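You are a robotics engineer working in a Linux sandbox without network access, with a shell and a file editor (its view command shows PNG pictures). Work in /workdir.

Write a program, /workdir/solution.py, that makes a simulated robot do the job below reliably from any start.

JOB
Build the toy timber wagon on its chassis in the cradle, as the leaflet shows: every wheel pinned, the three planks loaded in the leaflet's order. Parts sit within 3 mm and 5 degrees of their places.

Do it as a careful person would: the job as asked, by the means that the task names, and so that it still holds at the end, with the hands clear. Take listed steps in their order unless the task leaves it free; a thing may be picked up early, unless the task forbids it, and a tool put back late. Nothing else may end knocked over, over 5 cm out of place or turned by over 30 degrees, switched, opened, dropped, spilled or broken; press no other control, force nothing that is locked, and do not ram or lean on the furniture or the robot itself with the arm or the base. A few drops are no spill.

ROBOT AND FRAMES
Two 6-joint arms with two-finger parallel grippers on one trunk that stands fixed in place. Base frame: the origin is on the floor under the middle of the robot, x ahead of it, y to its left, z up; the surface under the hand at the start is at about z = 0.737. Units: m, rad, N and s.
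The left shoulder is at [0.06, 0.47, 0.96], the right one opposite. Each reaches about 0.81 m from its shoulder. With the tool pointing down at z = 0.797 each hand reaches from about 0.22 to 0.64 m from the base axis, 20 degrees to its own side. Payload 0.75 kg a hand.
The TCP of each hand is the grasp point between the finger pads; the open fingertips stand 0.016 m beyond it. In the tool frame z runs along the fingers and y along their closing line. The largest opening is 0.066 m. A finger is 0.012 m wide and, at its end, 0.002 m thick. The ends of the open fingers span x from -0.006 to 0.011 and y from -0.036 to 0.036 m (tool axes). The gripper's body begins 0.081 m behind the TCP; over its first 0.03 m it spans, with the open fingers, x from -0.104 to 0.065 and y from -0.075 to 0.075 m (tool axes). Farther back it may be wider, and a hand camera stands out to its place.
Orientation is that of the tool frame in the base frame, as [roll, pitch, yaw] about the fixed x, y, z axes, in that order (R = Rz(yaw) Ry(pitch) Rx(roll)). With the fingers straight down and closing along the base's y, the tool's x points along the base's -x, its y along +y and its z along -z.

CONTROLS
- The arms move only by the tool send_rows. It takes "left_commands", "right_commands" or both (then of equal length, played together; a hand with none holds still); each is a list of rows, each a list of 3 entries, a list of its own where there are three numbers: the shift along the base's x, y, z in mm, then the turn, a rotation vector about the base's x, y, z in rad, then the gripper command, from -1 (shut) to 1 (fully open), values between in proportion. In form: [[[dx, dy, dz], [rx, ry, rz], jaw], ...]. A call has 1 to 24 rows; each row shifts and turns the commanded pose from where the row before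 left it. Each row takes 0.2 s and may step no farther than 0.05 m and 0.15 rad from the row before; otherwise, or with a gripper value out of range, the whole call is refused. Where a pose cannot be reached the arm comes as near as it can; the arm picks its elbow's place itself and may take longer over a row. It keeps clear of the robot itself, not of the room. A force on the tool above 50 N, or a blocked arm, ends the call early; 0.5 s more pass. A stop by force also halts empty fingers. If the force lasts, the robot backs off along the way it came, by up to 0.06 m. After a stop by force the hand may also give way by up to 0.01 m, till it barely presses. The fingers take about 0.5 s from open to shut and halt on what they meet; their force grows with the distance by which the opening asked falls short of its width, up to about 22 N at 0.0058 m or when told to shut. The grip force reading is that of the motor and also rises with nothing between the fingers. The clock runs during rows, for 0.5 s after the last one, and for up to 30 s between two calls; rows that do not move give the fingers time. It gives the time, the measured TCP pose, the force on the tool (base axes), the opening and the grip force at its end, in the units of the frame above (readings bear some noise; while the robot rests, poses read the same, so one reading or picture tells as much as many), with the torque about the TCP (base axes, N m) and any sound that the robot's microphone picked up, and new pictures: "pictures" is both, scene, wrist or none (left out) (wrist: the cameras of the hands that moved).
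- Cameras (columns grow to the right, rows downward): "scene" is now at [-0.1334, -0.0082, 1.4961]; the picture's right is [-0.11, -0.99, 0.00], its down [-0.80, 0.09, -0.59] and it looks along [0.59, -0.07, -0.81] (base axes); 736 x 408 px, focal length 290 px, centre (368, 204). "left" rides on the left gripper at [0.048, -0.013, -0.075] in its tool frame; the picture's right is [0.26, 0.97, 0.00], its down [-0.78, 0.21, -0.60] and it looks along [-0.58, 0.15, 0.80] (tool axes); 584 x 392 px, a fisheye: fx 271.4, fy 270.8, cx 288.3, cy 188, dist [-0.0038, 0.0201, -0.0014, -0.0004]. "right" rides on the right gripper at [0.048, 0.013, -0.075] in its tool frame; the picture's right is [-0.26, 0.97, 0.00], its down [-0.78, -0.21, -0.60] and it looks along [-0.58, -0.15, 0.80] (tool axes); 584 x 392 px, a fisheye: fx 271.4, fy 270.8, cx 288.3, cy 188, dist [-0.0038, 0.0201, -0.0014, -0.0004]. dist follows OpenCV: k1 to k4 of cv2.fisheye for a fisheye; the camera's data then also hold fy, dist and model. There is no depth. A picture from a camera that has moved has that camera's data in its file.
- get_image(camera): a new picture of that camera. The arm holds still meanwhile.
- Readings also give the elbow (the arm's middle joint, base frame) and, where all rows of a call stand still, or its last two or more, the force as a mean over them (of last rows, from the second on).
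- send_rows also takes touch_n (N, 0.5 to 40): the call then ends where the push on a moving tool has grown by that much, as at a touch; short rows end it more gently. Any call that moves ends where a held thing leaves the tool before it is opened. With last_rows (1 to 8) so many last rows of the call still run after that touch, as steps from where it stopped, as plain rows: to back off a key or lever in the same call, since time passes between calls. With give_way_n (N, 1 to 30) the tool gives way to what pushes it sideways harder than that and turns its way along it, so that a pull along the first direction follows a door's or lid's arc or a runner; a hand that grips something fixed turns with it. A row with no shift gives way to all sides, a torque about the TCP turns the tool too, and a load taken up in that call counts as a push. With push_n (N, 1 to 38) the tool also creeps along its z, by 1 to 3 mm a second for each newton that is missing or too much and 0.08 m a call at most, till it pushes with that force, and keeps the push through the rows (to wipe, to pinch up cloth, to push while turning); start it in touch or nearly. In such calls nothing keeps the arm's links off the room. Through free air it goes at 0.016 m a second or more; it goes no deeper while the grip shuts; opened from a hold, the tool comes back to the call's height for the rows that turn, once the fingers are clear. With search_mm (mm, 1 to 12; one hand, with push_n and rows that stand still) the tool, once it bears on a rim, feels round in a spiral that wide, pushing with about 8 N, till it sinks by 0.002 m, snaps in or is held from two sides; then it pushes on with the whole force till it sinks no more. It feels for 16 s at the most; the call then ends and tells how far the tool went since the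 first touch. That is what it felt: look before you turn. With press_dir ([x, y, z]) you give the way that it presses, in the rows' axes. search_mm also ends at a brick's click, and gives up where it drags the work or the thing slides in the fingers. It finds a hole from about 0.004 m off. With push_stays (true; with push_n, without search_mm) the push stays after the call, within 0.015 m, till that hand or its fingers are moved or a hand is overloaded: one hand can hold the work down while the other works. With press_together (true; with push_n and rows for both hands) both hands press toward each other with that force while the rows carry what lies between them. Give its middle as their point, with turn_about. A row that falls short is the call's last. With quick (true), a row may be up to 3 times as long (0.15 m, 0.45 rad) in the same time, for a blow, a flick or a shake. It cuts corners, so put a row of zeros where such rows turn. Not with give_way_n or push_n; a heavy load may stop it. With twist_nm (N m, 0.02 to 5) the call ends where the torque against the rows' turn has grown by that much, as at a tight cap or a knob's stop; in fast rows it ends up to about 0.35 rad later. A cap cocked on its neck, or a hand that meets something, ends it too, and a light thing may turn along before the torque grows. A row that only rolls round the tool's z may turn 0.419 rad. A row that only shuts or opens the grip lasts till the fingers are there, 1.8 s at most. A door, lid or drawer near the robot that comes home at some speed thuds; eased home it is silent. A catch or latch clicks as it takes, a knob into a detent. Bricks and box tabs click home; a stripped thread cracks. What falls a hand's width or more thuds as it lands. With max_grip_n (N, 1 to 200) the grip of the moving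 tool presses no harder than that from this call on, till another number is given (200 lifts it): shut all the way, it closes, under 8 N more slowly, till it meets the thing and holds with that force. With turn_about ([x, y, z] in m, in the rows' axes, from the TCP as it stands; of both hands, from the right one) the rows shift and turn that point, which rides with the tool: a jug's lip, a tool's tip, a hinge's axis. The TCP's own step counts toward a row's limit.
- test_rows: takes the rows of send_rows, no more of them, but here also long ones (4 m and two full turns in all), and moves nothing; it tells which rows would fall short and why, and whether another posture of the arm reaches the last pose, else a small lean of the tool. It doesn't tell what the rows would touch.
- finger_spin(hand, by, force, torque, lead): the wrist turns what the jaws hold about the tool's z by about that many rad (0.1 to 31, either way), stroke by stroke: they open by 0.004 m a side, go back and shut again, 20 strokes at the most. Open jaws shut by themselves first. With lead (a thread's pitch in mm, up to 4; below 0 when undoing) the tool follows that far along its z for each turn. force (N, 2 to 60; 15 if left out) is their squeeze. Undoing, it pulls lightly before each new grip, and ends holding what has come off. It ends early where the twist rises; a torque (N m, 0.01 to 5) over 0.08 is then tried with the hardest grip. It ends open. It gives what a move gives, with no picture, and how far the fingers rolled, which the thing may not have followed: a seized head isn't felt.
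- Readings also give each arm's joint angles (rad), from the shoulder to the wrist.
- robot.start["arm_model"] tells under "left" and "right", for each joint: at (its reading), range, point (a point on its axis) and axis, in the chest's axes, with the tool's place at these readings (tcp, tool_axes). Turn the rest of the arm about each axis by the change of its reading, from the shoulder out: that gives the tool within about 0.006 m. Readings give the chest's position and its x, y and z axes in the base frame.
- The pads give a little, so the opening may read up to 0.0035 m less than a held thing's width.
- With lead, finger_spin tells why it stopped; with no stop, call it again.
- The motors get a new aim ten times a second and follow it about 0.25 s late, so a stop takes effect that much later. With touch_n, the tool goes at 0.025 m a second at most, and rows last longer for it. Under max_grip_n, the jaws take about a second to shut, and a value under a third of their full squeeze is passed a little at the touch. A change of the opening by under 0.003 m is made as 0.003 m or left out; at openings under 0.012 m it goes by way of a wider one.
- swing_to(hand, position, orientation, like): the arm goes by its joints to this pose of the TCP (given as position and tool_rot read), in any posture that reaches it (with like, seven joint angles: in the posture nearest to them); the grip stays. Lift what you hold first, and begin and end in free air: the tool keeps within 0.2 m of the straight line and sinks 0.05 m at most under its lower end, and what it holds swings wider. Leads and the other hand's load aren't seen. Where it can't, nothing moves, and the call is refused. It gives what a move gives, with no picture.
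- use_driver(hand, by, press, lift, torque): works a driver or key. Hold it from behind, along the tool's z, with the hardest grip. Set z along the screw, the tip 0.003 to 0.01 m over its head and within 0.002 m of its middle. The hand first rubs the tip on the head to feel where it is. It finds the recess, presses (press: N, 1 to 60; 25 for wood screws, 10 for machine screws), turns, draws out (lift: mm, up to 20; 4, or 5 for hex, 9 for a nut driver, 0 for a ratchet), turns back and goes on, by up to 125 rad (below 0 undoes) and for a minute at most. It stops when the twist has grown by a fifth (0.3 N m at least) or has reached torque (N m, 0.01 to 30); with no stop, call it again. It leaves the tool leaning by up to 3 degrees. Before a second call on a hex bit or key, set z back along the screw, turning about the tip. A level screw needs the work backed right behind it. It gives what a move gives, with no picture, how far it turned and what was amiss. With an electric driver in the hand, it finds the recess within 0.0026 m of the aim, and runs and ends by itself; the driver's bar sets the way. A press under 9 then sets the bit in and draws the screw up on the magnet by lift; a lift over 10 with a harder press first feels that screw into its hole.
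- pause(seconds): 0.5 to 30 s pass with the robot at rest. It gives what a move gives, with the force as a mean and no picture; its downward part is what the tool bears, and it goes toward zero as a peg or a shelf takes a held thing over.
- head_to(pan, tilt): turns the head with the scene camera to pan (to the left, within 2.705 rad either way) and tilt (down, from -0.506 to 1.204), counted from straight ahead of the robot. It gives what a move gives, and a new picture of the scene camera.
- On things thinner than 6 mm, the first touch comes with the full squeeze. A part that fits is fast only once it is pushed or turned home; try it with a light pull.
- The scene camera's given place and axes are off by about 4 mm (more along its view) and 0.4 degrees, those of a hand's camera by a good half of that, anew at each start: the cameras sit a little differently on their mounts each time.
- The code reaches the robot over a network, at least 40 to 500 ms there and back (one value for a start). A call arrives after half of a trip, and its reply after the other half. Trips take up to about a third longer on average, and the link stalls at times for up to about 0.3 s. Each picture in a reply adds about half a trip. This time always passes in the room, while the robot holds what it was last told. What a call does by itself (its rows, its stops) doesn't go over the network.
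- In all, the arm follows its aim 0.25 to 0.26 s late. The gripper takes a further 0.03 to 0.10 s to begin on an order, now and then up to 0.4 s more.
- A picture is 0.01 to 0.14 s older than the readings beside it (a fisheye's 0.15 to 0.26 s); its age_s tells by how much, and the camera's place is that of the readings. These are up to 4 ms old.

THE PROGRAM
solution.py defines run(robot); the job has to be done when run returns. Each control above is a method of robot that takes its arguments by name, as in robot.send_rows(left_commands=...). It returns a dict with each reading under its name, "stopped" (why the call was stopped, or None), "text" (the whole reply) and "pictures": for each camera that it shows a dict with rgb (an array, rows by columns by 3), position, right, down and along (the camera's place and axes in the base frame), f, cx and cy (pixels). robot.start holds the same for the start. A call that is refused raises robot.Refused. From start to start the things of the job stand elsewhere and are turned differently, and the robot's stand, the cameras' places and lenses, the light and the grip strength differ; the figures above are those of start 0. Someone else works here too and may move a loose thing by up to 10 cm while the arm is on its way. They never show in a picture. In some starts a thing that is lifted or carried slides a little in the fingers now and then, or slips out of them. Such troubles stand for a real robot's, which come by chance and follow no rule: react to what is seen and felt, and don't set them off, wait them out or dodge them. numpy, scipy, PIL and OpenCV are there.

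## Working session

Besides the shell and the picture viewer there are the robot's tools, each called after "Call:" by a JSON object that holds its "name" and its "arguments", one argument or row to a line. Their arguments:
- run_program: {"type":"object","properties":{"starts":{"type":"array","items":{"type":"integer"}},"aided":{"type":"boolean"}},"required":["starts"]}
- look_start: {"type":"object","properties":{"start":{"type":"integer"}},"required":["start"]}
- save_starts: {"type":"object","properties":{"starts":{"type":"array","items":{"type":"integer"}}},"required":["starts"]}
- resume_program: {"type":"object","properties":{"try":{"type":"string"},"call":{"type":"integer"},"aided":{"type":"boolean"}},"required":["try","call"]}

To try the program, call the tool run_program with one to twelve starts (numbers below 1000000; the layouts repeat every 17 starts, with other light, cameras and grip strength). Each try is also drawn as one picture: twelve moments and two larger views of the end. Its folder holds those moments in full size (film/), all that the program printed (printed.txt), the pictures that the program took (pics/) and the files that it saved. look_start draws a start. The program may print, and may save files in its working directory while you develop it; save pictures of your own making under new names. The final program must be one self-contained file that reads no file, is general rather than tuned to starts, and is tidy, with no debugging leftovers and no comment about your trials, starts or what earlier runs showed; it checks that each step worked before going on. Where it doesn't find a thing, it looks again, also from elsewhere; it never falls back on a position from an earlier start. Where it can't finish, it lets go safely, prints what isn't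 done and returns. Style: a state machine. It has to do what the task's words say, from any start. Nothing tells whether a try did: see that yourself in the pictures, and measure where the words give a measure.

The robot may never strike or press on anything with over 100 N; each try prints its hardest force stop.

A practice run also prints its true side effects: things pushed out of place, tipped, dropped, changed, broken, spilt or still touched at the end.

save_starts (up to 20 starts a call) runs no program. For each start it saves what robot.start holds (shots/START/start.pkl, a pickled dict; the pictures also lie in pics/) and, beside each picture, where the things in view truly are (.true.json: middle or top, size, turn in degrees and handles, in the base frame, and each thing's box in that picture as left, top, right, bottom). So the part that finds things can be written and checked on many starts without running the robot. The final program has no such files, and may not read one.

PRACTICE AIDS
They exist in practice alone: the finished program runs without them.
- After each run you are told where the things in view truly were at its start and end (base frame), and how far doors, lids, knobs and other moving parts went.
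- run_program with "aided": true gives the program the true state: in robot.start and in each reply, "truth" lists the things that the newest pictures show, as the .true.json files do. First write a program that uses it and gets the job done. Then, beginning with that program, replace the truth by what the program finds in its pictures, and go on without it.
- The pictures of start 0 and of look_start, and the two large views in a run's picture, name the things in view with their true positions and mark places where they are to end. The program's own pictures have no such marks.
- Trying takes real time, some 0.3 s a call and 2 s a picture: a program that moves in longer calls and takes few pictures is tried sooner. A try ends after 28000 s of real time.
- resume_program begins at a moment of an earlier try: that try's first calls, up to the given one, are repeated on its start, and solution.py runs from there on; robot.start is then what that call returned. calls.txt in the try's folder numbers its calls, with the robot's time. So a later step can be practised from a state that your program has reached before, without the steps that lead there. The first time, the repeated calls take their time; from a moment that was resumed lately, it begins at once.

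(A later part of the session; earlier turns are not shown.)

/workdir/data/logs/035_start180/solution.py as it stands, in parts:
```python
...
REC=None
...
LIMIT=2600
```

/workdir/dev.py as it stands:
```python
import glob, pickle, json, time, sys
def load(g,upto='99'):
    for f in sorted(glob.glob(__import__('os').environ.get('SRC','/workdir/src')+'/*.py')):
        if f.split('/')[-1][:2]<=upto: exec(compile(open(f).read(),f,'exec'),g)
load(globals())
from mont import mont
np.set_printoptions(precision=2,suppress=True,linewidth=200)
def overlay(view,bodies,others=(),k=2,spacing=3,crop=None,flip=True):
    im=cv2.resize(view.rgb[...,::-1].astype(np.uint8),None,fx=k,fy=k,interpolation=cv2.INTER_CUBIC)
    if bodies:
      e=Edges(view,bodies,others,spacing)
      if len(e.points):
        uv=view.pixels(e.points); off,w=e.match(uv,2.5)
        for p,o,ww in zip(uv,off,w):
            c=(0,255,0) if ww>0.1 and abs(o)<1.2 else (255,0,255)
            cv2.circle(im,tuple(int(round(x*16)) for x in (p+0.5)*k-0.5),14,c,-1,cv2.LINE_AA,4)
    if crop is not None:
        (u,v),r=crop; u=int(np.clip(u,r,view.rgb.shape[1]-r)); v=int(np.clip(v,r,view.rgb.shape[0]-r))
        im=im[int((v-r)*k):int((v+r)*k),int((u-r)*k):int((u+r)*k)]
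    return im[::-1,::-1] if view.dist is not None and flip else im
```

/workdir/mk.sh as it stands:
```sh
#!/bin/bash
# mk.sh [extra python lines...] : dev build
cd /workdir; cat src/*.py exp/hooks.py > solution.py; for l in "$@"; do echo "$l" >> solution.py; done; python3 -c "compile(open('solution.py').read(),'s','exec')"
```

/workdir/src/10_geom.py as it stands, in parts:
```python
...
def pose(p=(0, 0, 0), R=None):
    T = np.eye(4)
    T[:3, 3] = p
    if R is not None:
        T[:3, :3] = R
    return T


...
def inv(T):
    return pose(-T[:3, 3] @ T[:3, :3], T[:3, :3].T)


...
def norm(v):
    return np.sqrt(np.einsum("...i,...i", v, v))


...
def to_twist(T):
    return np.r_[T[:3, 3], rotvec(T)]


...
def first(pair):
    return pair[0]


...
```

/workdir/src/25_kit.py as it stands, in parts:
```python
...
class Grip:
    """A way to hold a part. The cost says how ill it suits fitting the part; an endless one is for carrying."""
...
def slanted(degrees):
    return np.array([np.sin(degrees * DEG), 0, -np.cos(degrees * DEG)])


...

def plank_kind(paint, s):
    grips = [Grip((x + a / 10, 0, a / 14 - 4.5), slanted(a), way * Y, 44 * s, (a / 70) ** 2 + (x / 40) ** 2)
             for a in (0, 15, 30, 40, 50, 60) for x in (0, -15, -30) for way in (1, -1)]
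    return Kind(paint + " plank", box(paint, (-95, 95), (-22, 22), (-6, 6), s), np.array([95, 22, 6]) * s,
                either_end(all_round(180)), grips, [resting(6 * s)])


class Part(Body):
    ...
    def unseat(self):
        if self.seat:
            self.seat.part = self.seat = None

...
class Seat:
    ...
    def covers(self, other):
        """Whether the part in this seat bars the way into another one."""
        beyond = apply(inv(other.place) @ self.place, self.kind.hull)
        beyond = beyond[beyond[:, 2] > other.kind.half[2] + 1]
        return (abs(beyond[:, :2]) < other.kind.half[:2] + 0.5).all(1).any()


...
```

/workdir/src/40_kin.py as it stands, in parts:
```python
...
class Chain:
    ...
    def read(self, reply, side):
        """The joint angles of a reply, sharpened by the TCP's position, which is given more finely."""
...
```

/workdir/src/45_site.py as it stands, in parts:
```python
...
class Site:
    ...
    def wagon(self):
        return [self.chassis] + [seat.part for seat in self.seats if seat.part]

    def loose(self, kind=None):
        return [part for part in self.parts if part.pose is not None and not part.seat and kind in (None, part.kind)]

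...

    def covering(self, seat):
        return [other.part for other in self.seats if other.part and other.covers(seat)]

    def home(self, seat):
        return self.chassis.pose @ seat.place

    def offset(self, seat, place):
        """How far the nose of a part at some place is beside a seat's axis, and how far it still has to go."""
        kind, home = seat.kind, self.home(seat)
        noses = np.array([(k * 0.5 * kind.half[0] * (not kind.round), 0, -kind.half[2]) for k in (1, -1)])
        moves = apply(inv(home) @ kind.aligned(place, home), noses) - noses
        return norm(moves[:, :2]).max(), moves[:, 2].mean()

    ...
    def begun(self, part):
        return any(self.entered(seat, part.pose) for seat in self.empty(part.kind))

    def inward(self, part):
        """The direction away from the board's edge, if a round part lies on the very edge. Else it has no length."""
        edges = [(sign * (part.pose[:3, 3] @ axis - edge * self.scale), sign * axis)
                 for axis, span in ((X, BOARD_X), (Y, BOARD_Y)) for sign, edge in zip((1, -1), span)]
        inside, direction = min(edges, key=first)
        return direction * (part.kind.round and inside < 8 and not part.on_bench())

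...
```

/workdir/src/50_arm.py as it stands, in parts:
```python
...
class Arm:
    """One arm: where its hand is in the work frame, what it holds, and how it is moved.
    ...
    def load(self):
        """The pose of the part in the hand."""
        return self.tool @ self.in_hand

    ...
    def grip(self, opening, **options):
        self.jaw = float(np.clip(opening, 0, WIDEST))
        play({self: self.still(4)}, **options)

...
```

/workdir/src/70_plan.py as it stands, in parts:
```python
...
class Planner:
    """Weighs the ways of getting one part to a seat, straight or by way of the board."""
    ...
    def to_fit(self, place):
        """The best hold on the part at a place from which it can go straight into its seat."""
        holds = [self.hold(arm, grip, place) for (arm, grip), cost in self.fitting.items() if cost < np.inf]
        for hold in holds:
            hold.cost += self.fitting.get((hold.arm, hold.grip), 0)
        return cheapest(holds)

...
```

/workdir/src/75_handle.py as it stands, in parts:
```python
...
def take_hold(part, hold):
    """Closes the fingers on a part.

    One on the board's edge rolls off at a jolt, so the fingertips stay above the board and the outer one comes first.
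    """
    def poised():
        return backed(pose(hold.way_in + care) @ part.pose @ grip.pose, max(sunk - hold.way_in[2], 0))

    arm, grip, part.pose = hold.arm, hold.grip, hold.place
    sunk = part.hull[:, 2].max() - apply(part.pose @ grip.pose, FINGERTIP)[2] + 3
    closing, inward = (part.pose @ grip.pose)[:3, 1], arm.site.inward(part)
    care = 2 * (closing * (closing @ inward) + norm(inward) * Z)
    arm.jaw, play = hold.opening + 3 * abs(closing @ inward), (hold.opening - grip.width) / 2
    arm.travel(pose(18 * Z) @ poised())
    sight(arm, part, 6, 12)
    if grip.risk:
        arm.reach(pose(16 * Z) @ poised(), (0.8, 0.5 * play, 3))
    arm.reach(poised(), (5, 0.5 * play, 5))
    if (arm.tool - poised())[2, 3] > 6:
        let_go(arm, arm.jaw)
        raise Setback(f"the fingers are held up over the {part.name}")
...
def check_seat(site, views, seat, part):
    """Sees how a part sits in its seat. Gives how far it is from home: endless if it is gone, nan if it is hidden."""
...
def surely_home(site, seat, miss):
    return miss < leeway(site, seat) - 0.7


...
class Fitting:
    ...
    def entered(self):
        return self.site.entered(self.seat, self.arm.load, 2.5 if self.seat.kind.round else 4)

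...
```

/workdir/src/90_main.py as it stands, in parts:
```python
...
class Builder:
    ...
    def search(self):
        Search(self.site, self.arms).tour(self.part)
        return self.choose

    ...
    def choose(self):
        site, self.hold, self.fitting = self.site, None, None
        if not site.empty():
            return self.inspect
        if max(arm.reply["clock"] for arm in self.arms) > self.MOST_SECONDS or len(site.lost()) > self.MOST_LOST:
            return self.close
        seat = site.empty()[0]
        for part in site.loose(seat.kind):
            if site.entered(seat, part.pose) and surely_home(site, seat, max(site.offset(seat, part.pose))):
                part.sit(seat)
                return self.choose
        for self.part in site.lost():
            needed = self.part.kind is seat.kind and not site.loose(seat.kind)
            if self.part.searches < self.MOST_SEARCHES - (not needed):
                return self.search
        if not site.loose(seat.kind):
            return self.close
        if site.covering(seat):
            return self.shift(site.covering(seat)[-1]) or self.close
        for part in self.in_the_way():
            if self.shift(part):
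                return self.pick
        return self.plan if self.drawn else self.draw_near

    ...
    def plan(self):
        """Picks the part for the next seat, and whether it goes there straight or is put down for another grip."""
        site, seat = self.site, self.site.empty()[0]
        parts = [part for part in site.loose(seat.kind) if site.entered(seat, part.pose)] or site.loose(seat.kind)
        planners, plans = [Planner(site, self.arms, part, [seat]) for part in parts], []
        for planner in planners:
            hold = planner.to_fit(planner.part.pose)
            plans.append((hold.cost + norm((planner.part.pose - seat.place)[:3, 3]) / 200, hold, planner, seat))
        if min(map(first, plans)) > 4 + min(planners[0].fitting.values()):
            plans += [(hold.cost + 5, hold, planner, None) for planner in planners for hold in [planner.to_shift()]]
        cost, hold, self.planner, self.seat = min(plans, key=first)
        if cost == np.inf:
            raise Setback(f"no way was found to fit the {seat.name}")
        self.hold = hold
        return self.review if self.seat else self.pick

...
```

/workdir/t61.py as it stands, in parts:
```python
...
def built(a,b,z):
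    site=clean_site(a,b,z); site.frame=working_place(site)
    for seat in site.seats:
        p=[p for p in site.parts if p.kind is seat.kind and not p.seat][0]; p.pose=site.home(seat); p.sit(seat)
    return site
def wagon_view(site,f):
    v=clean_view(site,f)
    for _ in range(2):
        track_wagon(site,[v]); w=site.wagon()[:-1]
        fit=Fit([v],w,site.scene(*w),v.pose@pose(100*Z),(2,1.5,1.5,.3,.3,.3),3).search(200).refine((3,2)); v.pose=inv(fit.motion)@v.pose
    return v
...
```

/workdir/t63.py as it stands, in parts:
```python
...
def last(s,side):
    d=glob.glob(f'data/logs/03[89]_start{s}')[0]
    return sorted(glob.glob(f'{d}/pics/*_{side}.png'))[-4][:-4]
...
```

```bash
cd /workdir && cp -r runs/042_start243 data/logs/ && sed -n 1,40p t51.py; cat > t65.py <<'E'
from t61 import *
site=built((526,262),(525,-134),794); print(site.scale)
for n in '683_left 689_right 693_left 697_right 701_left 704_right 709_left 714_right 719_left 735_left 740_right 745_left 749_right 753_left 756_right 760_left 767_right 772_left 776_right 780_left 783_right 787_left 978_right 981_right'.split():
    for seat in site.seats[-3:]: seat.part.pose=site.home(seat)
    v=wagon_view(site,f'data/logs/042_start243/pics/{n}'); out=[]
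    for seat in site.seats[:-4:-1]:
        m=check_seat(site,[v],seat,seat.part); out+=['%.1f'%m,(to_twist(inv(site.home(seat))@seat.part.pose)*(1,1,1,57,57,57))[[0,1,2,5]].round(1)]
    print(n,'%.2f'%v.found,'%.1f'%site.chassis.pose[0,3],*out)
E
python t65.py
```

```text
from dev import *
def clean_site(a,b,z):
    a,b=np.array(a,float),np.array(b,float); s=norm(a-b)/410; d=a-b
    return Site(level((*((a+b)/2),z-37.8*s),np.arctan2(d[1],d[0])-np.pi/2),s)
def clean_view(site,f,gap=66):
    p=json.load(open(f+'.json')); p['rgb']=cv2.imread(f+'.png')[...,::-1]; v=View(p); k=1 if 'left' in f else -1
    mount=pose((48,-13*k,-75),Rotation.from_matrix(np.array([[.26*k,.97,0],[-.78,.21*k,-.6],[-.58,.15*k,.8]]).T).as_matrix())
    v.riders=[Body("hand", finger_solids(gap, grow=0.8) + palm_solids(gap), inv(mount))]
    best=None
    for i in range(4):
        v.pose=inv(site.frame)@v.told
        fit=locate(site,v,v.pose@inv(mount),((12,4),(4,1.5),(2,.7)))
        if not best or fit.found>best[0]: best=fit.found,v.pose
        if best[0]>.75: break
    v.pose=best[1]; v.found=best[0]; return v
if __name__=='__main__':
    site=clean_site((456,262),(557,-121),787); V={n:clean_view(site,'data/logs/028_start162/pics/%d_right'%n) for n in (159,161,174,176,216,218)}
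    print([v.found for v in V.values()],site.scale); pickle.dump({n:v.pose for n,v in V.items()},open('/tmp/v162.pkl','wb'))
    c=apply(inv(site.frame),(351,-107,744)); print(c); kind=site.parts[-1].kind; ims=[]
    for a,b in ((159,161),(174,176),(216,218)):
        F=Finder(site,kind,[V[a],V[b]]); q,P=F.identify(c-8*Y)
        pl,fit=settle(site,[V[a],V[b]],kind,P,(2,2,.5,.1,.1,8))
        print('%.2f'%q,P[:3,3],P[:3,2],'found %.2f count %d cover %.2f hover %.1f'%(fit.found,fit.count,F.cover(F.stains,pl[None])[0],F.hover(pl[None])[0]),np.array(list(map(fit.support,pl[:3,:3].T))))
        ims+=[overlay(v,[Part(kind,P)],site.scene(),k=4,crop=(v.pixels(c),50)) for v in (V[a],V[b])]
    mont(ims,cols=3,k=1)
0.9658567381079262
683_left 0.66 -1.8 1.9 [-1.1  1.4  0.3 -0.2] nan [0. 0. 0. 0.] nan [0. 0. 0. 0.]
689_right 0.76 -0.7 1.5 [-0.4  1.4  0.7 -0.1] 1.1 [ 1.   0.3 -0.1 -0.2] 1.3 [ 0.8 -1.   0.2 -0.1]
693_left 0.74 0.5 1.4 [-0.8  1.1 -0.7  0. ] 0.3 [ 0.2 -0.1  0.1 -0.1] 1.6 [ 1.2 -0.8  1.1  0.2]
697_right 0.78 -1.3 2.0 [-0.4  1.6  0.  -0.4] 0.8 [ 0.7  0.2 -0.4 -0.2] 1.3 [ 1.1 -0.4 -0.6  0.4]
701_left 0.72 1.1 1.1 [-0.5  0.8 -1.2  0.3] 0.8 [ 0.8 -0.2 -0.3 -0. ] 1.3 [ 0.9 -0.9  0.6  0.1]
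704_right 0.84 1.0 1.3 [ 0.   1.3  0.5 -0.1] 0.9 [ 0.8  0.1  0.4 -0.3] 1.4 [ 1.2 -0.7 -0.  -0.1]
709_left 0.75 -0.2 1.3 [-0.7  1.  -0.3  0.1] nan [0. 0. 0. 0.] 0.9 [ 0.3 -0.7  0.2  0.3]
714_right 0.76 -0.9 1.3 [-0.7  1.1  0.9 -0. ] 1.2 [ 1.2  0.1 -0.2 -0.4] 1.3 [ 0.9 -0.9  0.1 -0. ]
719_left 0.68 -0.6 2.7 [-0.2  2.4  0.9 -0.4] 1.2 [ 0.1  0.5 -0.3 -0.9] nan [0. 0. 0. 0.]
735_left 0.67 -0.4 2.8 [-1.6  2.2  1.   0.1] nan [-0.  0.  0.  0.] nan [-0.  0.  0.  0.]
740_right 0.73 -0.4 2.6 [-1.6  1.8  0.5  0.3] 2.1 [1.1 1.2 2.1 0.1] 1.4 [ 1.1 -0.7 -0.2 -0.2]
745_left 0.74 -0.3 1.3 [-0.7 -0.8 -1.6  0.3] 0.9 [ 0.7  0.5 -0.7  0.1] nan [0. 0. 0. 0.]
749_right 0.75 -1.9 2.4 [-1.3  1.9 -0.2  0.1] 1.7 [0.1 1.3 1.7 0.2] 1.8 [ 1.7 -0.6 -1.  -0. ]
753_left 0.75 -0.9 2.0 [-1.9 -0.4 -0.9  0.2] 0.8 [ 0.7  0.3 -0.3 -0.1] 2.2 [ 1.1 -1.   2.2  0. ]
756_right 0.77 -1.8 1.5 [-0.8  1.1 -1.5  0.1] 2.0 [ 1.8  0.5  0.2 -0.3] 1.8 [ 1.7 -0.3 -2.  -0.3]
760_left 0.74 -1.8 2.3 [-2.1  0.6 -0.2  0.5] 1.6 [ 0.2  1.5 -0.7  0.2] 0.6 [ 0.2 -0.5  0.4  0.2]
767_right 0.67 -1.5 2.6 [-1.6  1.8  0.5  0.2] 2.8 [ 1.2  0.7  2.8 -0.2] 1.1 [ 0.8 -0.5 -0.1 -0.2]
772_left 0.66 1.8 2.5 [-2.1  1.1 -0.2  0.4] 0.7 [ 0.3  0.6 -1.8 -0.1] 1.2 [ 0.6 -1.   0.9  0. ]
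776_right 0.74 -1.6 2.4 [-1.2  2.  -0.3  0.2] 1.7 [0.3 1.3 1.7 0.2] 1.6 [ 1.5 -0.6 -0.6  0.1]
780_left 0.75 -0.4 1.9 [-1.8 -0.4 -0.8  0.1] 0.7 [ 0.6  0.3 -0.3 -0.1] 2.1 [ 1.2 -1.   2.1 -0. ]
783_right 0.78 0.3 1.7 [-1.4  1.1  1.   0. ] 2.0 [ 1.1  0.8  2.  -0.1] 1.4 [ 1.2 -0.5  0.1 -0.3]
787_left 0.70 0.3 2.4 [-2.1  0.8 -0.3  0.5] 5.3 [ 5.   1.6 -0.9  0.2] 0.8 [ 0.1 -0.4  0.8  0.1]
978_right 0.89 -0.2 nan [0. 0. 0. 0.] nan [0. 0. 0. 0.] nan [0. 0. 0. 0.]
981_right 0.90 -0.2 nan [0. 0. 0. 0.] nan [0. 0. 0. 0.] nan [0. 0. 0. 0.]
```

```bash
cd /workdir && cat > t66.py <<'E'
import re,glob,sys,numpy as np
np.set_printoptions(precision=1,suppress=True,linewidth=200)
def vec(s): return np.array([float(x) for x in re.findall(r'-?\d+\.\d*',s)])
rows=[]
for d in sorted(sum((glob.glob(p) for p in sys.argv[1:]),[])):
    L=open(d+'/dev.txt').read().split('\n'); rec={}; cur=None
    for l in L:
        m=re.search(r'(\w+) plank \[.*-> \w+ plank (\w+) cost (\S+) grip (\d+).*toolz (.*)',l)
        if m: cur=rec[m[1]]=dict(arm=m[2],grip=int(m[4]),z=vec(m[5]),n=0)
        elif '->' in l: cur=None
        if cur and '      off' in l: cur['off']=vec(l[l.index('['):l.index(']')])[:3]; cur['fit']=l.split()[-1]; cur['n']+=1
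        m=re.search(r'seat (\w+) plank',l)
        if m and m[1] in rec: v=vec(l[l.index('['):l.index(']')])[:3]; rec[m[1]].setdefault('rel',v); rec[m[1]]['insp']=v
        m=re.search(r'TRUE (\w+) plank',l)
        if m and m[1] in rec: rec[m[1]]['true']=vec(l[l.index('['):l.index(']')])
    for k,r in rec.items(): rows.append((r['grip'],d[-12:],k,r))
for g,d,k,r in sorted(rows,key=lambda x:x[:3]): print(g,d,k[:4],r['arm'][0],r['z'],r.get('fit'),r['n'],'off',r.get('off'),'rel',r.get('rel'),'insp',r.get('insp'),'true',r.get('true'))
E
python t66.py 'data/logs/03[35]_*'
```

```text
7 033_start172 dark l [-2.6 -0.  -9.7] 0.85/354 3 off [-0.3  0.5  1.7] rel [-0.2  0.6 -0. ] insp [-0.8  1.1  1.8] true [-0.6  2.1  0.2]
7 033_start179 dark l [-2.6 -0.  -9.7] 0.84/343 4 off [ 0.  -0.2  3.7] rel [ 0.2 -0.2 -0.1] insp [ 0.2 -0.2  0.7] true [-0.1  0.2 -0.8]
7 035_start182 dark l [-2.6 -0.  -9.7] 0.89/358 4 off [-0.5 -0.4  3.7] rel [-0.6 -0.6  0.9] insp [-1.1 -0.5  0.2] true [-0.5 -0.   0. ]
7 035_start183 dark l [-2.6 -0.  -9.7] 0.88/367 4 off [-0.3  0.5  2.3] rel [-0.3  0.6  0.5] insp [-0.6  0.2  0.6] true [-0.5  0.2 -0.2]
7 035_start186 dark l [-2.6 -0.  -9.7] 0.84/328 6 off [-0.8  0.7  3.2] rel [-0.4  0.9 -0.1] insp [-0.5  0.5  0.9] true [-0.9  1.2  0.2]
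9 033_start170 dark l [-2.6  0.  -9.7] 0.83/240 3 off [ 0.6 -0.3  3.9] rel [ 0.9 -0.2  0. ] insp [ 0.9 -0.2  0.1] true [ 0.6  0.2 -0.4]
9 033_start171 dark l [-2.6  0.  -9.7] 0.92/281 3 off [-0.2 -0.4  3.1] rel [-0.1 -0.3 -0. ] insp [-0.   0.2 -0.4] true [ 0.1  0.5 -0. ]
9 033_start174 dark l [-2.6 -0.  -9.7] 0.89/266 4 off [-0.2  0.5  2.3] rel [ 0.   0.6 -1.1] insp [ 0.2  0.8 -0.7] true [-0.4  0.9  0.1]
9 033_start175 dark l [-2.6  0.  -9.7] 0.85/252 5 off [-0.   0.6  1.5] rel [ 0.3  0.6 -0.5] insp [0.3 0.7 1. ] true [0.7 0.8 0.2]
9 033_start176 dark l [-2.6  0.  -9.7] 0.82/245 5 off [-0.4 -0.8  3.6] rel [ 0.2 -0.6  0.4] insp [ 0.4  0.  -0.2] true [0.2 0.3 0.3]
9 033_start177 dark l [-2.6 -0.  -9.7] 0.91/273 5 off [ 0.7 -0.2  2.8] rel [0.8 0.2 0.3] insp [0.8 0.2 0.3] true [ 1.1 -0.4  0.3]
9 033_start177 pale l [-2.6  0.  -9.7] 0.90/247 4 off [-0.5  0.4  2.8] rel [-0.8  0.3 -0.1] insp [-0.2  0.2  0.4] true [ 0.2  0.6 -0.3]
9 033_start178 dark l [-2.6  0.  -9.7] 0.84/242 4 off [-0.3 -0.1  3.2] rel [ 0.7 -0.2 -0.1] insp [ 0.6  0.5 -0.5] true [0.8 0.2 0.1]
9 035_start188 dark l [-2.6  0.  -9.7] 0.88/251 4 off [-0.  -0.3  2.7] rel [-0.2  0.1 -0.1] insp [-0.6  0.1 -0.2] true [-0.7  0.  -0. ]
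9 035_start189 dark l [-2.6  0.1 -9.7] 0.86/265 3 off [ 0.6 -0.3  2.8] rel [ 1.  -0.1 -0.6] insp [ 1.3 -0.1  0.2] true [1.4 0.1 0.2]
12 033_start174 redd l [-0.1 -5.  -8.7] 0.84/235 4 off [-0.   0.6  3.3] rel [-0.2 -0.5 -0.8] insp [-0.7 -0.4 -0.9] true None
13 033_start170 pale l [-5.   0.  -8.7] 0.82/449 6 off [-0.1  0.4  2.5] rel [ 0.1  0.4 -0.1] insp [0.2 0.  0.4] true [-0.4  0.1  0.3]
13 033_start170 redd l [-0.  -5.  -8.7] 0.81/424 3 off [-0.5 -0.   2.8] rel [-0.5  0.1 -0.3] insp [0.  0.1 0. ] true [-0.4  0.1  0. ]
13 033_start171 pale l [-5.   0.  -8.7] 0.86/482 4 off [ 0.6 -0.   3.7] rel [ 0.3 -0.1 -0.2] insp [ 0.1  0.  -0.1] true [ 1.1  0.7 -0.6]
13 033_start171 redd l [-0.  -5.  -8.7] 0.88/476 6 off [0.3 0.2 3.7] rel [ 0.6 -0.6 -0.3] insp [ 1.3 -0.1 -0.5] true [ 1.2 -0.3 -0.1]
13 033_start172 pale l [-5.   0.  -8.7] 0.85/478 4 off [0.5 0.3 2.6] rel [ 1.1  0.  -0.1] insp [ 0.8 -0.3  0.7] true [ 1.   0.6 -0.3]
13 033_start172 redd l [-0.   4.9 -8.7] 0.86/460 5 off [-0.1  0.7  2.6] rel [-0.1  0.3 -0.3] insp [ 0.2 -0.2  0.1] true [0.1 0.8 0.3]
13 033_start174 pale l [-5.   0.1 -8.7] 0.83/453 4 off [-0.5 -0.3  1.6] rel [ 0.  -0.  -0.8] insp [ 0.5  0.2 -0.3] true [0.8 0.2 0.2]
13 033_start175 pale l [-5.   0.2 -8.7] 0.88/464 4 off [-0.2  0.5  2.2] rel [0.2 0.5 0.1] insp [0.3 0.5 0.8] true [ 0.7  0.8 -0.4]
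13 033_start175 redd l [ 0.1 -5.  -8.7] 0.85/442 4 off [-0.  -0.3  3.7] rel [ 1.  -0.3  1.3] insp [0.7 0.1 0. ] true [ 0.7 -0.2  0. ]
13 033_start176 pale l [-5.   0.1 -8.7] 0.85/478 4 off [-0.  -0.4  2.8] rel [ 0.  -0.4  0.3] insp [ 0.1 -0.4  0.1] true [ 0.2  0.3 -0.3]
13 033_start176 redd l [ 0.1  5.  -8.6] 0.85/431 5 off [-0.4 -0.5  3. ] rel [-0.4 -0.5  0.2] insp [-0.1 -0.4  0. ] true [ 0.1 -0.7  0.1]
13 033_start177 redd l [-0.2 -5.  -8.6] 0.80/408 3 off [ 0.4 -0.2  3.6] rel [-0.2 -0.2  0.2] insp [-0.   0.3 -0.3] true [ 0.1 -0.3  0. ]
13 033_start178 pale l [-5.   0.  -8.7] 0.83/431 5 off [-0.9  0.1  2.8] rel [-0.5 -0.2 -0.2] insp [-0.3  0.1 -0.3] true [-0.2 -0.  -0.1]
13 033_start178 redd l [-0.1 -5.  -8.7] 0.84/435 5 off [ 0.1 -0.2  3. ] rel [ 0.1 -0.1 -0.3] insp [ 0.9  0.3 -0.6] true [ 0.8  0.2 -0.3]
13 033_start179 pale l [-5.   0.  -8.7] 0.84/457 5 off [-0.3  0.   3.3] rel [0.4 0.5 0.7] insp [ 0.5  0.1 -0.2] true [-0.1  0.2 -0.4]
13 033_start179 redd l [ 0.   5.  -8.7] 0.85/440 3 off [ 0.  -0.3  3.4] rel [ 1.  -0.4  0.9] insp [ 1.1 -0.3  0.1] true [ 0.6 -1.  -1. ]
13 035_start180 dark l [-5.   0.  -8.7] 0.88/462 4 off [-0.   0.   3.1] rel [0.7 0.2 0.3] insp [ 0.1  0.4 -0.1] true [1.  0.3 0.3]
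13 035_start180 pale l [-5.   0.  -8.7] 0.90/496 4 off [-0.2  0.3  2. ] rel [-0.   0.2 -0.1] insp [ 0.4 -0.   0.6] true [ 1.   0.3 -0.3]
13 035_start180 redd l [-0.1 -5.  -8.7] 0.90/499 3 off [0.4 0.  3.5] rel [ 0.4  0.3 -0.1] insp [0.5 0.2 0.2] true [1.1 1.3 0.1]
13 035_start181 dark l [-5.  -0.  -8.7] 0.87/508 3 off [0.2 0.3 3.4] rel [ 0.3  0.4 -0.1] insp [0.5 0.4 0.9] true [ 0.4  0.3 -0.4]
13 035_start181 pale l [-5.  -0.  -8.7] 0.84/482 3 off [0.4 0.5 2.6] rel [ 0.4  0.5 -0.3] insp [0.8 0.6 0.1] true [ 1.5  1.2 -0. ]
13 035_start182 pale l [-5.   0.  -8.7] 0.88/476 3 off [-0.1  0.1  3.2] rel [-0.2 -0.  -0. ] insp [-0.1 -0.1  0. ] true [ 0.5  0.  -0.3]
13 035_start182 redd l [-0.  -5.  -8.7] 0.86/446 3 off [-0.  -0.2  3.1] rel [-0.2 -0.7  0.2] insp [-0.8 -0.3 -0.1] true None
13 035_start183 pale l [-5.   0.2 -8.7] 0.82/460 3 off [-0.7 -0.   2.7] rel [-0.9 -0.4  0.5] insp [-0.8 -0.  -0.7] true [-0.6 -0.8 -0.1]
13 035_start183 redd l [ 0.   5.  -8.7] 0.86/454 3 off [ 0.2 -0.   2.6] rel [-0.8  0.6 -0.1] insp [-0.4  1.3  0.3] true [ 0.6  1.1 -0.1]
13 035_start184 dark l [-5.  -0.  -8.7] 0.88/521 3 off [-0.2  0.1  3.9] rel [1.  0.2 0.1] insp [ 0.9  0.5 -0.3] true [ 1.  -0.1 -0.6]
13 035_start184 pale l [-5.   0.2 -8.7] 0.88/503 3 off [0.4 0.2 2.2] rel [ 0.7  0.3 -0.3] insp [0.9 0.3 0. ] true [ 1.   0.9 -0.3]
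13 035_start184 redd l [-0.1 -5.  -8.7] 0.88/468 3 off [-0.1 -0.3  3.2] rel [ 0.9 -0.1 -0.5] insp [ 1.4  0.5 -0.4] true [ 1.  -0.1 -0. ]
13 035_start185 dark l [-5.   0.  -8.7] 0.81/429 6 off [0.1 0.3 2.8] rel [ 0.9  0.4 -0.1] insp [ 1.6  0.4 -0.1] true [ 0.8  0.8 -0.1]
13 035_start185 pale l [-5.   0.1 -8.7] 0.84/435 4 off [-0.7 -0.   3.3] rel [-0.5  0.   0. ] insp [ 0.  -0.   0.2] true [-0.2  0.8 -0.9]
13 035_start186 pale l [-5.   0.  -8.7] 0.81/443 4 off [-0.3 -0.   2.7] rel [ 0.3 -0.6 -0.4] insp [ 0.6 -0.7  0.2] true [ 0.8 -0.2 -0.4]
13 035_start186 redd l [-0.1  5.  -8.7] 0.85/469 3 off [ 0.3 -0.1  3.2] rel [ 0.8 -0.2 -0.3] insp [ 1.1  0.  -0.5] true None
13 035_start187 dark l [-5.  -0.  -8.7] 0.79/459 4 off [0.4 0.2 2. ] rel [0.5 0.5 0.1] insp [0.8 0.6 0.1] true [ 0.7  0.9 -0.4]
13 035_start187 pale l [-5.   0.1 -8.7] 0.80/434 6 off [-0.2  0.5  3.5] rel [-0.2  0.5 -0.3] insp [0.6 0.4 0.4] true [0.7 0.9 0.4]
13 035_start188 pale l [-5.   0.1 -8.7] 0.86/490 4 off [-0.1  0.1  2.5] rel [0.3 0.  0.1] insp [-0.2  0.  -0.1] true [ 0.3  0.2 -0.6]
13 035_start188 redd l [-0.  -5.  -8.7] 0.87/489 4 off [0.3 0.7 2. ] rel [0.7 0.7 0. ] insp [ 0.9  0.7 -0. ] true None
13 035_start189 pale l [-5.   0.1 -8.7] 0.79/435 3 off [0.3 0.6 1.8] rel [0.7 0.2 0.1] insp [ 0.6 -0.1  0.2] true [ 1.4  0.1 -0.2]
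13 035_start189 redd l [-0.   5.  -8.7] 0.81/424 7 off [-0.5 -0.5  2. ] rel [ 0.1  0.1 -0.3] insp [ 0.4  0.1 -0.3] true [0.5 0.4 0.3]
15 035_start181 redd l [-0.  -5.  -8.7] 0.88/402 3 off [-0.1 -0.6  2.7] rel [ 1.  -0.3  1. ] insp [ 0.9  0.3 -0.3] true [ 1.3 -0.8  0.3]
15 035_start187 redd l [-0.  -5.  -8.7] 0.83/358 7 off [-0.5  0.9  3.1] rel [-0.   1.5 -0.6] insp [1.3 1.1 0.5] true [1.6 2.  0.1]
19 035_start185 redd l [ 0.  -6.4 -7.6] 0.87/502 5 off [-0.4  0.5  4. ] rel [-0.3  0.4 -0.1] insp [ 0.5 -0.   0.3] true [ 0.8  0.8 -0.8]
```

```bash
cd /workdir && cat ed.py && python - <<'E'
def edit(f,a,b):
    s=open(f).read(); assert s.count(a)==1,(f,a,s.count(a)); open(f,'w').write(s.replace(a,b))
edit('src/45_site.py','''    def covering(self, seat):
        return [other.part for other in self.seats if other.part and other.covers(seat)]
''','''    def occupants(self, seat, play=6):
        """The part that is home in a seat, or else those that lie in it and are not."""
        astray = [part for part in self.loose(seat.kind) if self.entered(seat, part.pose, play)]
        return [seat.part] if seat.part else astray

    def covering(self, seat):
        """The parts that bar the way into a seat, the uppermost last."""
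        return [part for other in self.seats if other.covers(seat) for part in self.occupants(other, other.kind.half[0])]
''')
edit('src/90_main.py','''        for part in site.loose(seat.kind):
            if site.entered(seat, part.pose) and surely_home(site, seat, max(site.offset(seat, part.pose))):
''','''        for part in site.occupants(seat):
            if surely_home(site, seat, max(site.offset(seat, part.pose))):
''')
edit('src/90_main.py','''[part for part in site.loose(seat.kind) if site.entered(seat, part.pose)] or site.loose(seat.kind)''','''site.occupants(seat) or site.loose(seat.kind)''')
edit('src/25_kit.py','''def plank_kind(paint, s):
    grips = [Grip((x + a / 10, 0, a / 14 - 4.5), slanted(a), way * Y, 44 * s, (a / 70) ** 2 + (x / 40) ** 2)
             for a in (0, 15, 30, 40, 50, 60) for x in (0, -15, -30) for way in (1, -1)]
''','''def plank_kind(paint, s):
    """A slanted grip with the camera on its under side costs more, because the plank then hides most of the wagon."""
    grips = [Grip((x + a / 10, 0, a / 14 - 4.5), slanted(a), way * Y, 44 * s, (a / scope) ** 2 + (x / 40) ** 2)
             for a in (0, 15, 30, 40, 50, 60) for x in (0, -15, -30) for way, scope in ((1, 20), (-1, 70))]
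''')
edit('src/75_handle.py','''    One on the board's edge rolls off at a jolt, so the fingertips stay above the board and the outer one comes first.
''','''    One on the board's edge rolls off at a jolt, so the fingertips stay above the board and the outer one comes first.
    They also stay above what a loaded plank lies on.
''')
edit('src/75_handle.py','''    care = 2 * (closing * (closing @ inward) + norm(inward) * Z)
''','''    shallow = inward.any() or ("plank" in part.name and arm.site.begun(part))
    care = 2 * (closing * (closing @ inward) + shallow * Z)
''')
E
awk 'length>120 {print FILENAME": "$0}' src/*.py; sed -n '/^def kit/,$p' src/25_kit.py
cat > t67.py <<'E'
from t61 import *
site=built((526,262),(525,-134),794)
print([(s.name,[o.name for o in site.seats if o.covers(s)]) for s in site.seats if site.covering(s)])
st=pickle.load(open(sorted(glob.glob('shots/*/start.pkl'))[0],'rb'))
class R: start=st
arms=[Arm(R,s,site) for s in ('right','left')]
for i in (-1,-2,-3):
    seat=site.seats[i]; p=seat.part; p.unseat(); print(seat.name,[q.name for q in site.covering(site.seats[-3])])
    for k in range(5):
        pl=Planner(site,arms,p,[seat]); h=pl.to_fit(p.pose); T=h.place@h.grip.pose
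        print('  ',h.arm.side,p.kind.grips.index(h.grip),'%.2f'%h.cost,T[:3,2],(T@h.arm.mount)[:3,2]); p.tried_grips.append((h.arm,h.grip))
    p.pose=None
E
python t67.py
```

```text
def edit(f,*pairs):
    f='/workdir/src/'+f+'.py' if '/' not in f else f; s=open(f).read()
    for a,b in pairs:
        assert s.count(a)==1,(f,a,s.count(a)); s=s.replace(a,b)
    open(f,'w').write(s)
def cut(f,a,b,new):
    f='/workdir/src/'+f+'.py' if '/' not in f else f; s=open(f).read(); i=s.index(a); j=s.index(b,i) if b else len(s); open(f,'w').write(s[:i]+new+s[j:])
src/45_site.py:         return [part for other in self.seats if other.covers(seat) for part in self.occupants(other, other.kind.half[0])]
def kit(s):
    """The seats in the leaflet's order, and the parts. Those with a stand in the jig are first looked for there."""
    def at(x, y, z, axis=X, degrees=0):
        return pose(np.array([x, y, z]) * s) @ turn(axis, degrees)

    pin, bolster, stake = pin_kind(s), bolster_kind(s), stake_kind(s)
    wheels = wheel_kind("small wheel", "yellow", 30, s), wheel_kind("large wheel", "red", 37.8, s)
    planks = [plank_kind(paint, s) for paint in ("dark", "pale", "reddish")]
    ends, sides = list(zip(("front", "rear"), AXLES)), (("right", -1), ("left", 1))
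    seats = [Seat(f"{end} {side} wheel", kind, at(x, k * (SHOULDER + 14.5), z, X, -90 * k), 46.5 * s, 4.5)
             for (end, (x, z)), kind in zip(ends, wheels) for side, k in sides]
    seats += [Seat(f"{end} {side} linchpin", pin, at(x, k * PIN_HOLE, z + 15.3), 20 * s, 2.5)
              for side, k in sides for end, (x, z) in ends[::-1]]
    seats += [Seat(f"{end} bolster", bolster, at(x, 0, DECK + 10, Z, 90), 12 * s, 3.5) for end, (x, _) in ends[::-1]]
    seats += [Seat(f"{end} {side} stake", stake, at(x, k * STAKE_HOLE, DECK + 37), 15 * s, 2)
              for end, (x, _) in ends[::-1] for side, k in sides[::-1]]
    seats += [Seat(kind.name, kind, at(30, 0, DECK + 26 + 12 * i), (49 - 12 * i) * s, 2)
              for i, kind in enumerate(planks)]
    for kind, x in zip(wheels, (-100, 0)):
        kind.berths = [at(x, k * 205, kind.half[0] / s, X, 90) for k in (1, -1)]
    for kind in planks:
        kind.berths = [at(-50, 290, 14), at(-50, 368.5, 14), at(107, 270, 14, Z, 90)]
    stake.berths = [at(x, STAKE_RACK, 41) for x in RACK_X]
    parts = [Part(kind, kind.berths[i]) for i, kind in enumerate(planks)]
    parts += [Part(kind, berth) for kind in wheels for berth in kind.berths] + [Part(bolster) for _ in range(2)]
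    return seats, parts + [Part(stake, berth) for berth in stake.berths] + [Part(pin) for _ in range(4)]
[('front right wheel', ['front right linchpin']), ('front left wheel', ['front left linchpin']), ('rear right wheel', ['rear right linchpin']), ('rear left wheel', ['rear left linchpin']), ('rear bolster', ['rear left stake', 'rear right stake', 'dark plank', 'pale plank', 'reddish plank']), ('front bolster', ['front left stake', 'front right stake', 'dark plank', 'pale plank', 'reddish plank']), ('dark plank', ['pale plank', 'reddish plank']), ('pale plank', ['reddish plank'])]
reddish plank ['pale plank', 'reddish plank']
   left 13 0.66 [ 0.5   0.   -0.87] [-0.1  -0.15 -0.98]
   left 15 0.80 [ 0.5   0.   -0.87] [-0.1  -0.15 -0.98]
   left 19 0.97 [ 0.64  0.   -0.77] [ 0.07 -0.15 -0.99]
   left 9 1.23 [ 0.26  0.   -0.97] [-0.35 -0.15 -0.92]
   left 11 1.30 [ 0.26  0.   -0.97] [-0.35 -0.15 -0.92]
pale plank ['pale plank']
   left 13 0.65 [ 0.5   0.   -0.87] [-0.1  -0.15 -0.98]
   left 9 1.11 [ 0.26  0.   -0.97] [-0.35 -0.15 -0.92]
   left 7 1.46 [ 0.26  0.   -0.97] [-0.35 -0.15 -0.92]
   left 10 1.68 [ 0.26  0.   -0.97] [ 0.77  0.15 -0.63]
   left 8 1.71 [ 0.26  0.   -0.97] [ 0.77  0.15 -0.63]
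dark plank []
   left 9 1.07 [ 0.26  0.   -0.97] [-0.35 -0.15 -0.92]
   left 7 1.34 [ 0.26  0.   -0.97] [-0.35 -0.15 -0.92]
   left 8 1.58 [ 0.26  0.   -0.97] [ 0.77  0.15 -0.63]
   left 13 2.06 [ 0.5   0.   -0.87] [-0.1  -0.15 -0.98]
   left 6 2.08 [ 0.26  0.   -0.97] [ 0.77  0.15 -0.63]
```

```bash
cd /workdir && python - <<'E'
from ed import *
edit('45_site',('''        return [part for other in self.seats if other.covers(seat) for part in self.occupants(other, other.kind.half[0])]
''','''        return sum((self.occupants(other, other.kind.half[0]) for other in self.seats if other.covers(seat)), [])
'''))
edit('25_kit',('((1, 20), (-1, 70))','((1, 15), (-1, 70))'))
E
awk 'length>120 {print FILENAME": "$0}' src/*.py
cat > exp/relay.py <<'E'
_lw=leeway; LIMIT=2700
def leeway(site,seat):
    deep=int(REC.start['left_position'][0]*1e4+.5)%3==0
    if 'plank' in seat.name:
        if seat.fillings==1 and not site.covering(seat): return -1
        if deep and seat.name=='pale plank' and seat.fillings==2 and site.seats[-1].fillings>=2: return -1
    return _lw(site,seat)
E
./mk.sh "$(cat exp/relay.py)"; sed -i 's/deep=int(REC.start\[.left_position.\]\[0\]\*1e4+.5)%3==0/deep=True/' solution.py; tail -8 solution.py; (timeout 570 python fake.py 5 3 0.01 0.001 2>&1 | tail -15)
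```

```text
CKS=('choose',); LIMIT=2000
_lw=leeway; LIMIT=2700
def leeway(site,seat):
    deep=True
    if 'plank' in seat.name:
        if seat.fillings==1 and not site.covering(seat): return -1
        if deep and seat.name=='pale plank' and seat.fillings==2 and site.seats[-1].fillings>=2: return -1
    return _lw(site,seat)
Setback: no way was found to fit the dark plank
Setback: no way was found to fit the dark plank
Setback: no way was found to fit the dark plank
Setback: no way was found to fit the dark plank
Setback: no way was found to fit the dark plank
Setback: no way was found to fit the dark plank
Setback: no way was found to fit the dark plank
Setback: no way was found to fit the dark plank
Setback: no way was found to fit the dark plank
Not done: dark plank, pale plank, reddish plank
seated 14 calls 658 clock 1467 cpu 172
  loose dark plank (array([  91., -125.,   -6.]), array([-0., -0., -1.]))
  loose pale plank (array([-48., 356.,  14.]), array([0., 0., 1.]))
  loose reddish plank (array([103., 261.,  14.]), array([0., 0., 1.]))
['5', '3', '0.01', '0.001'] FAKE seated 14 board 7.0 171s
```

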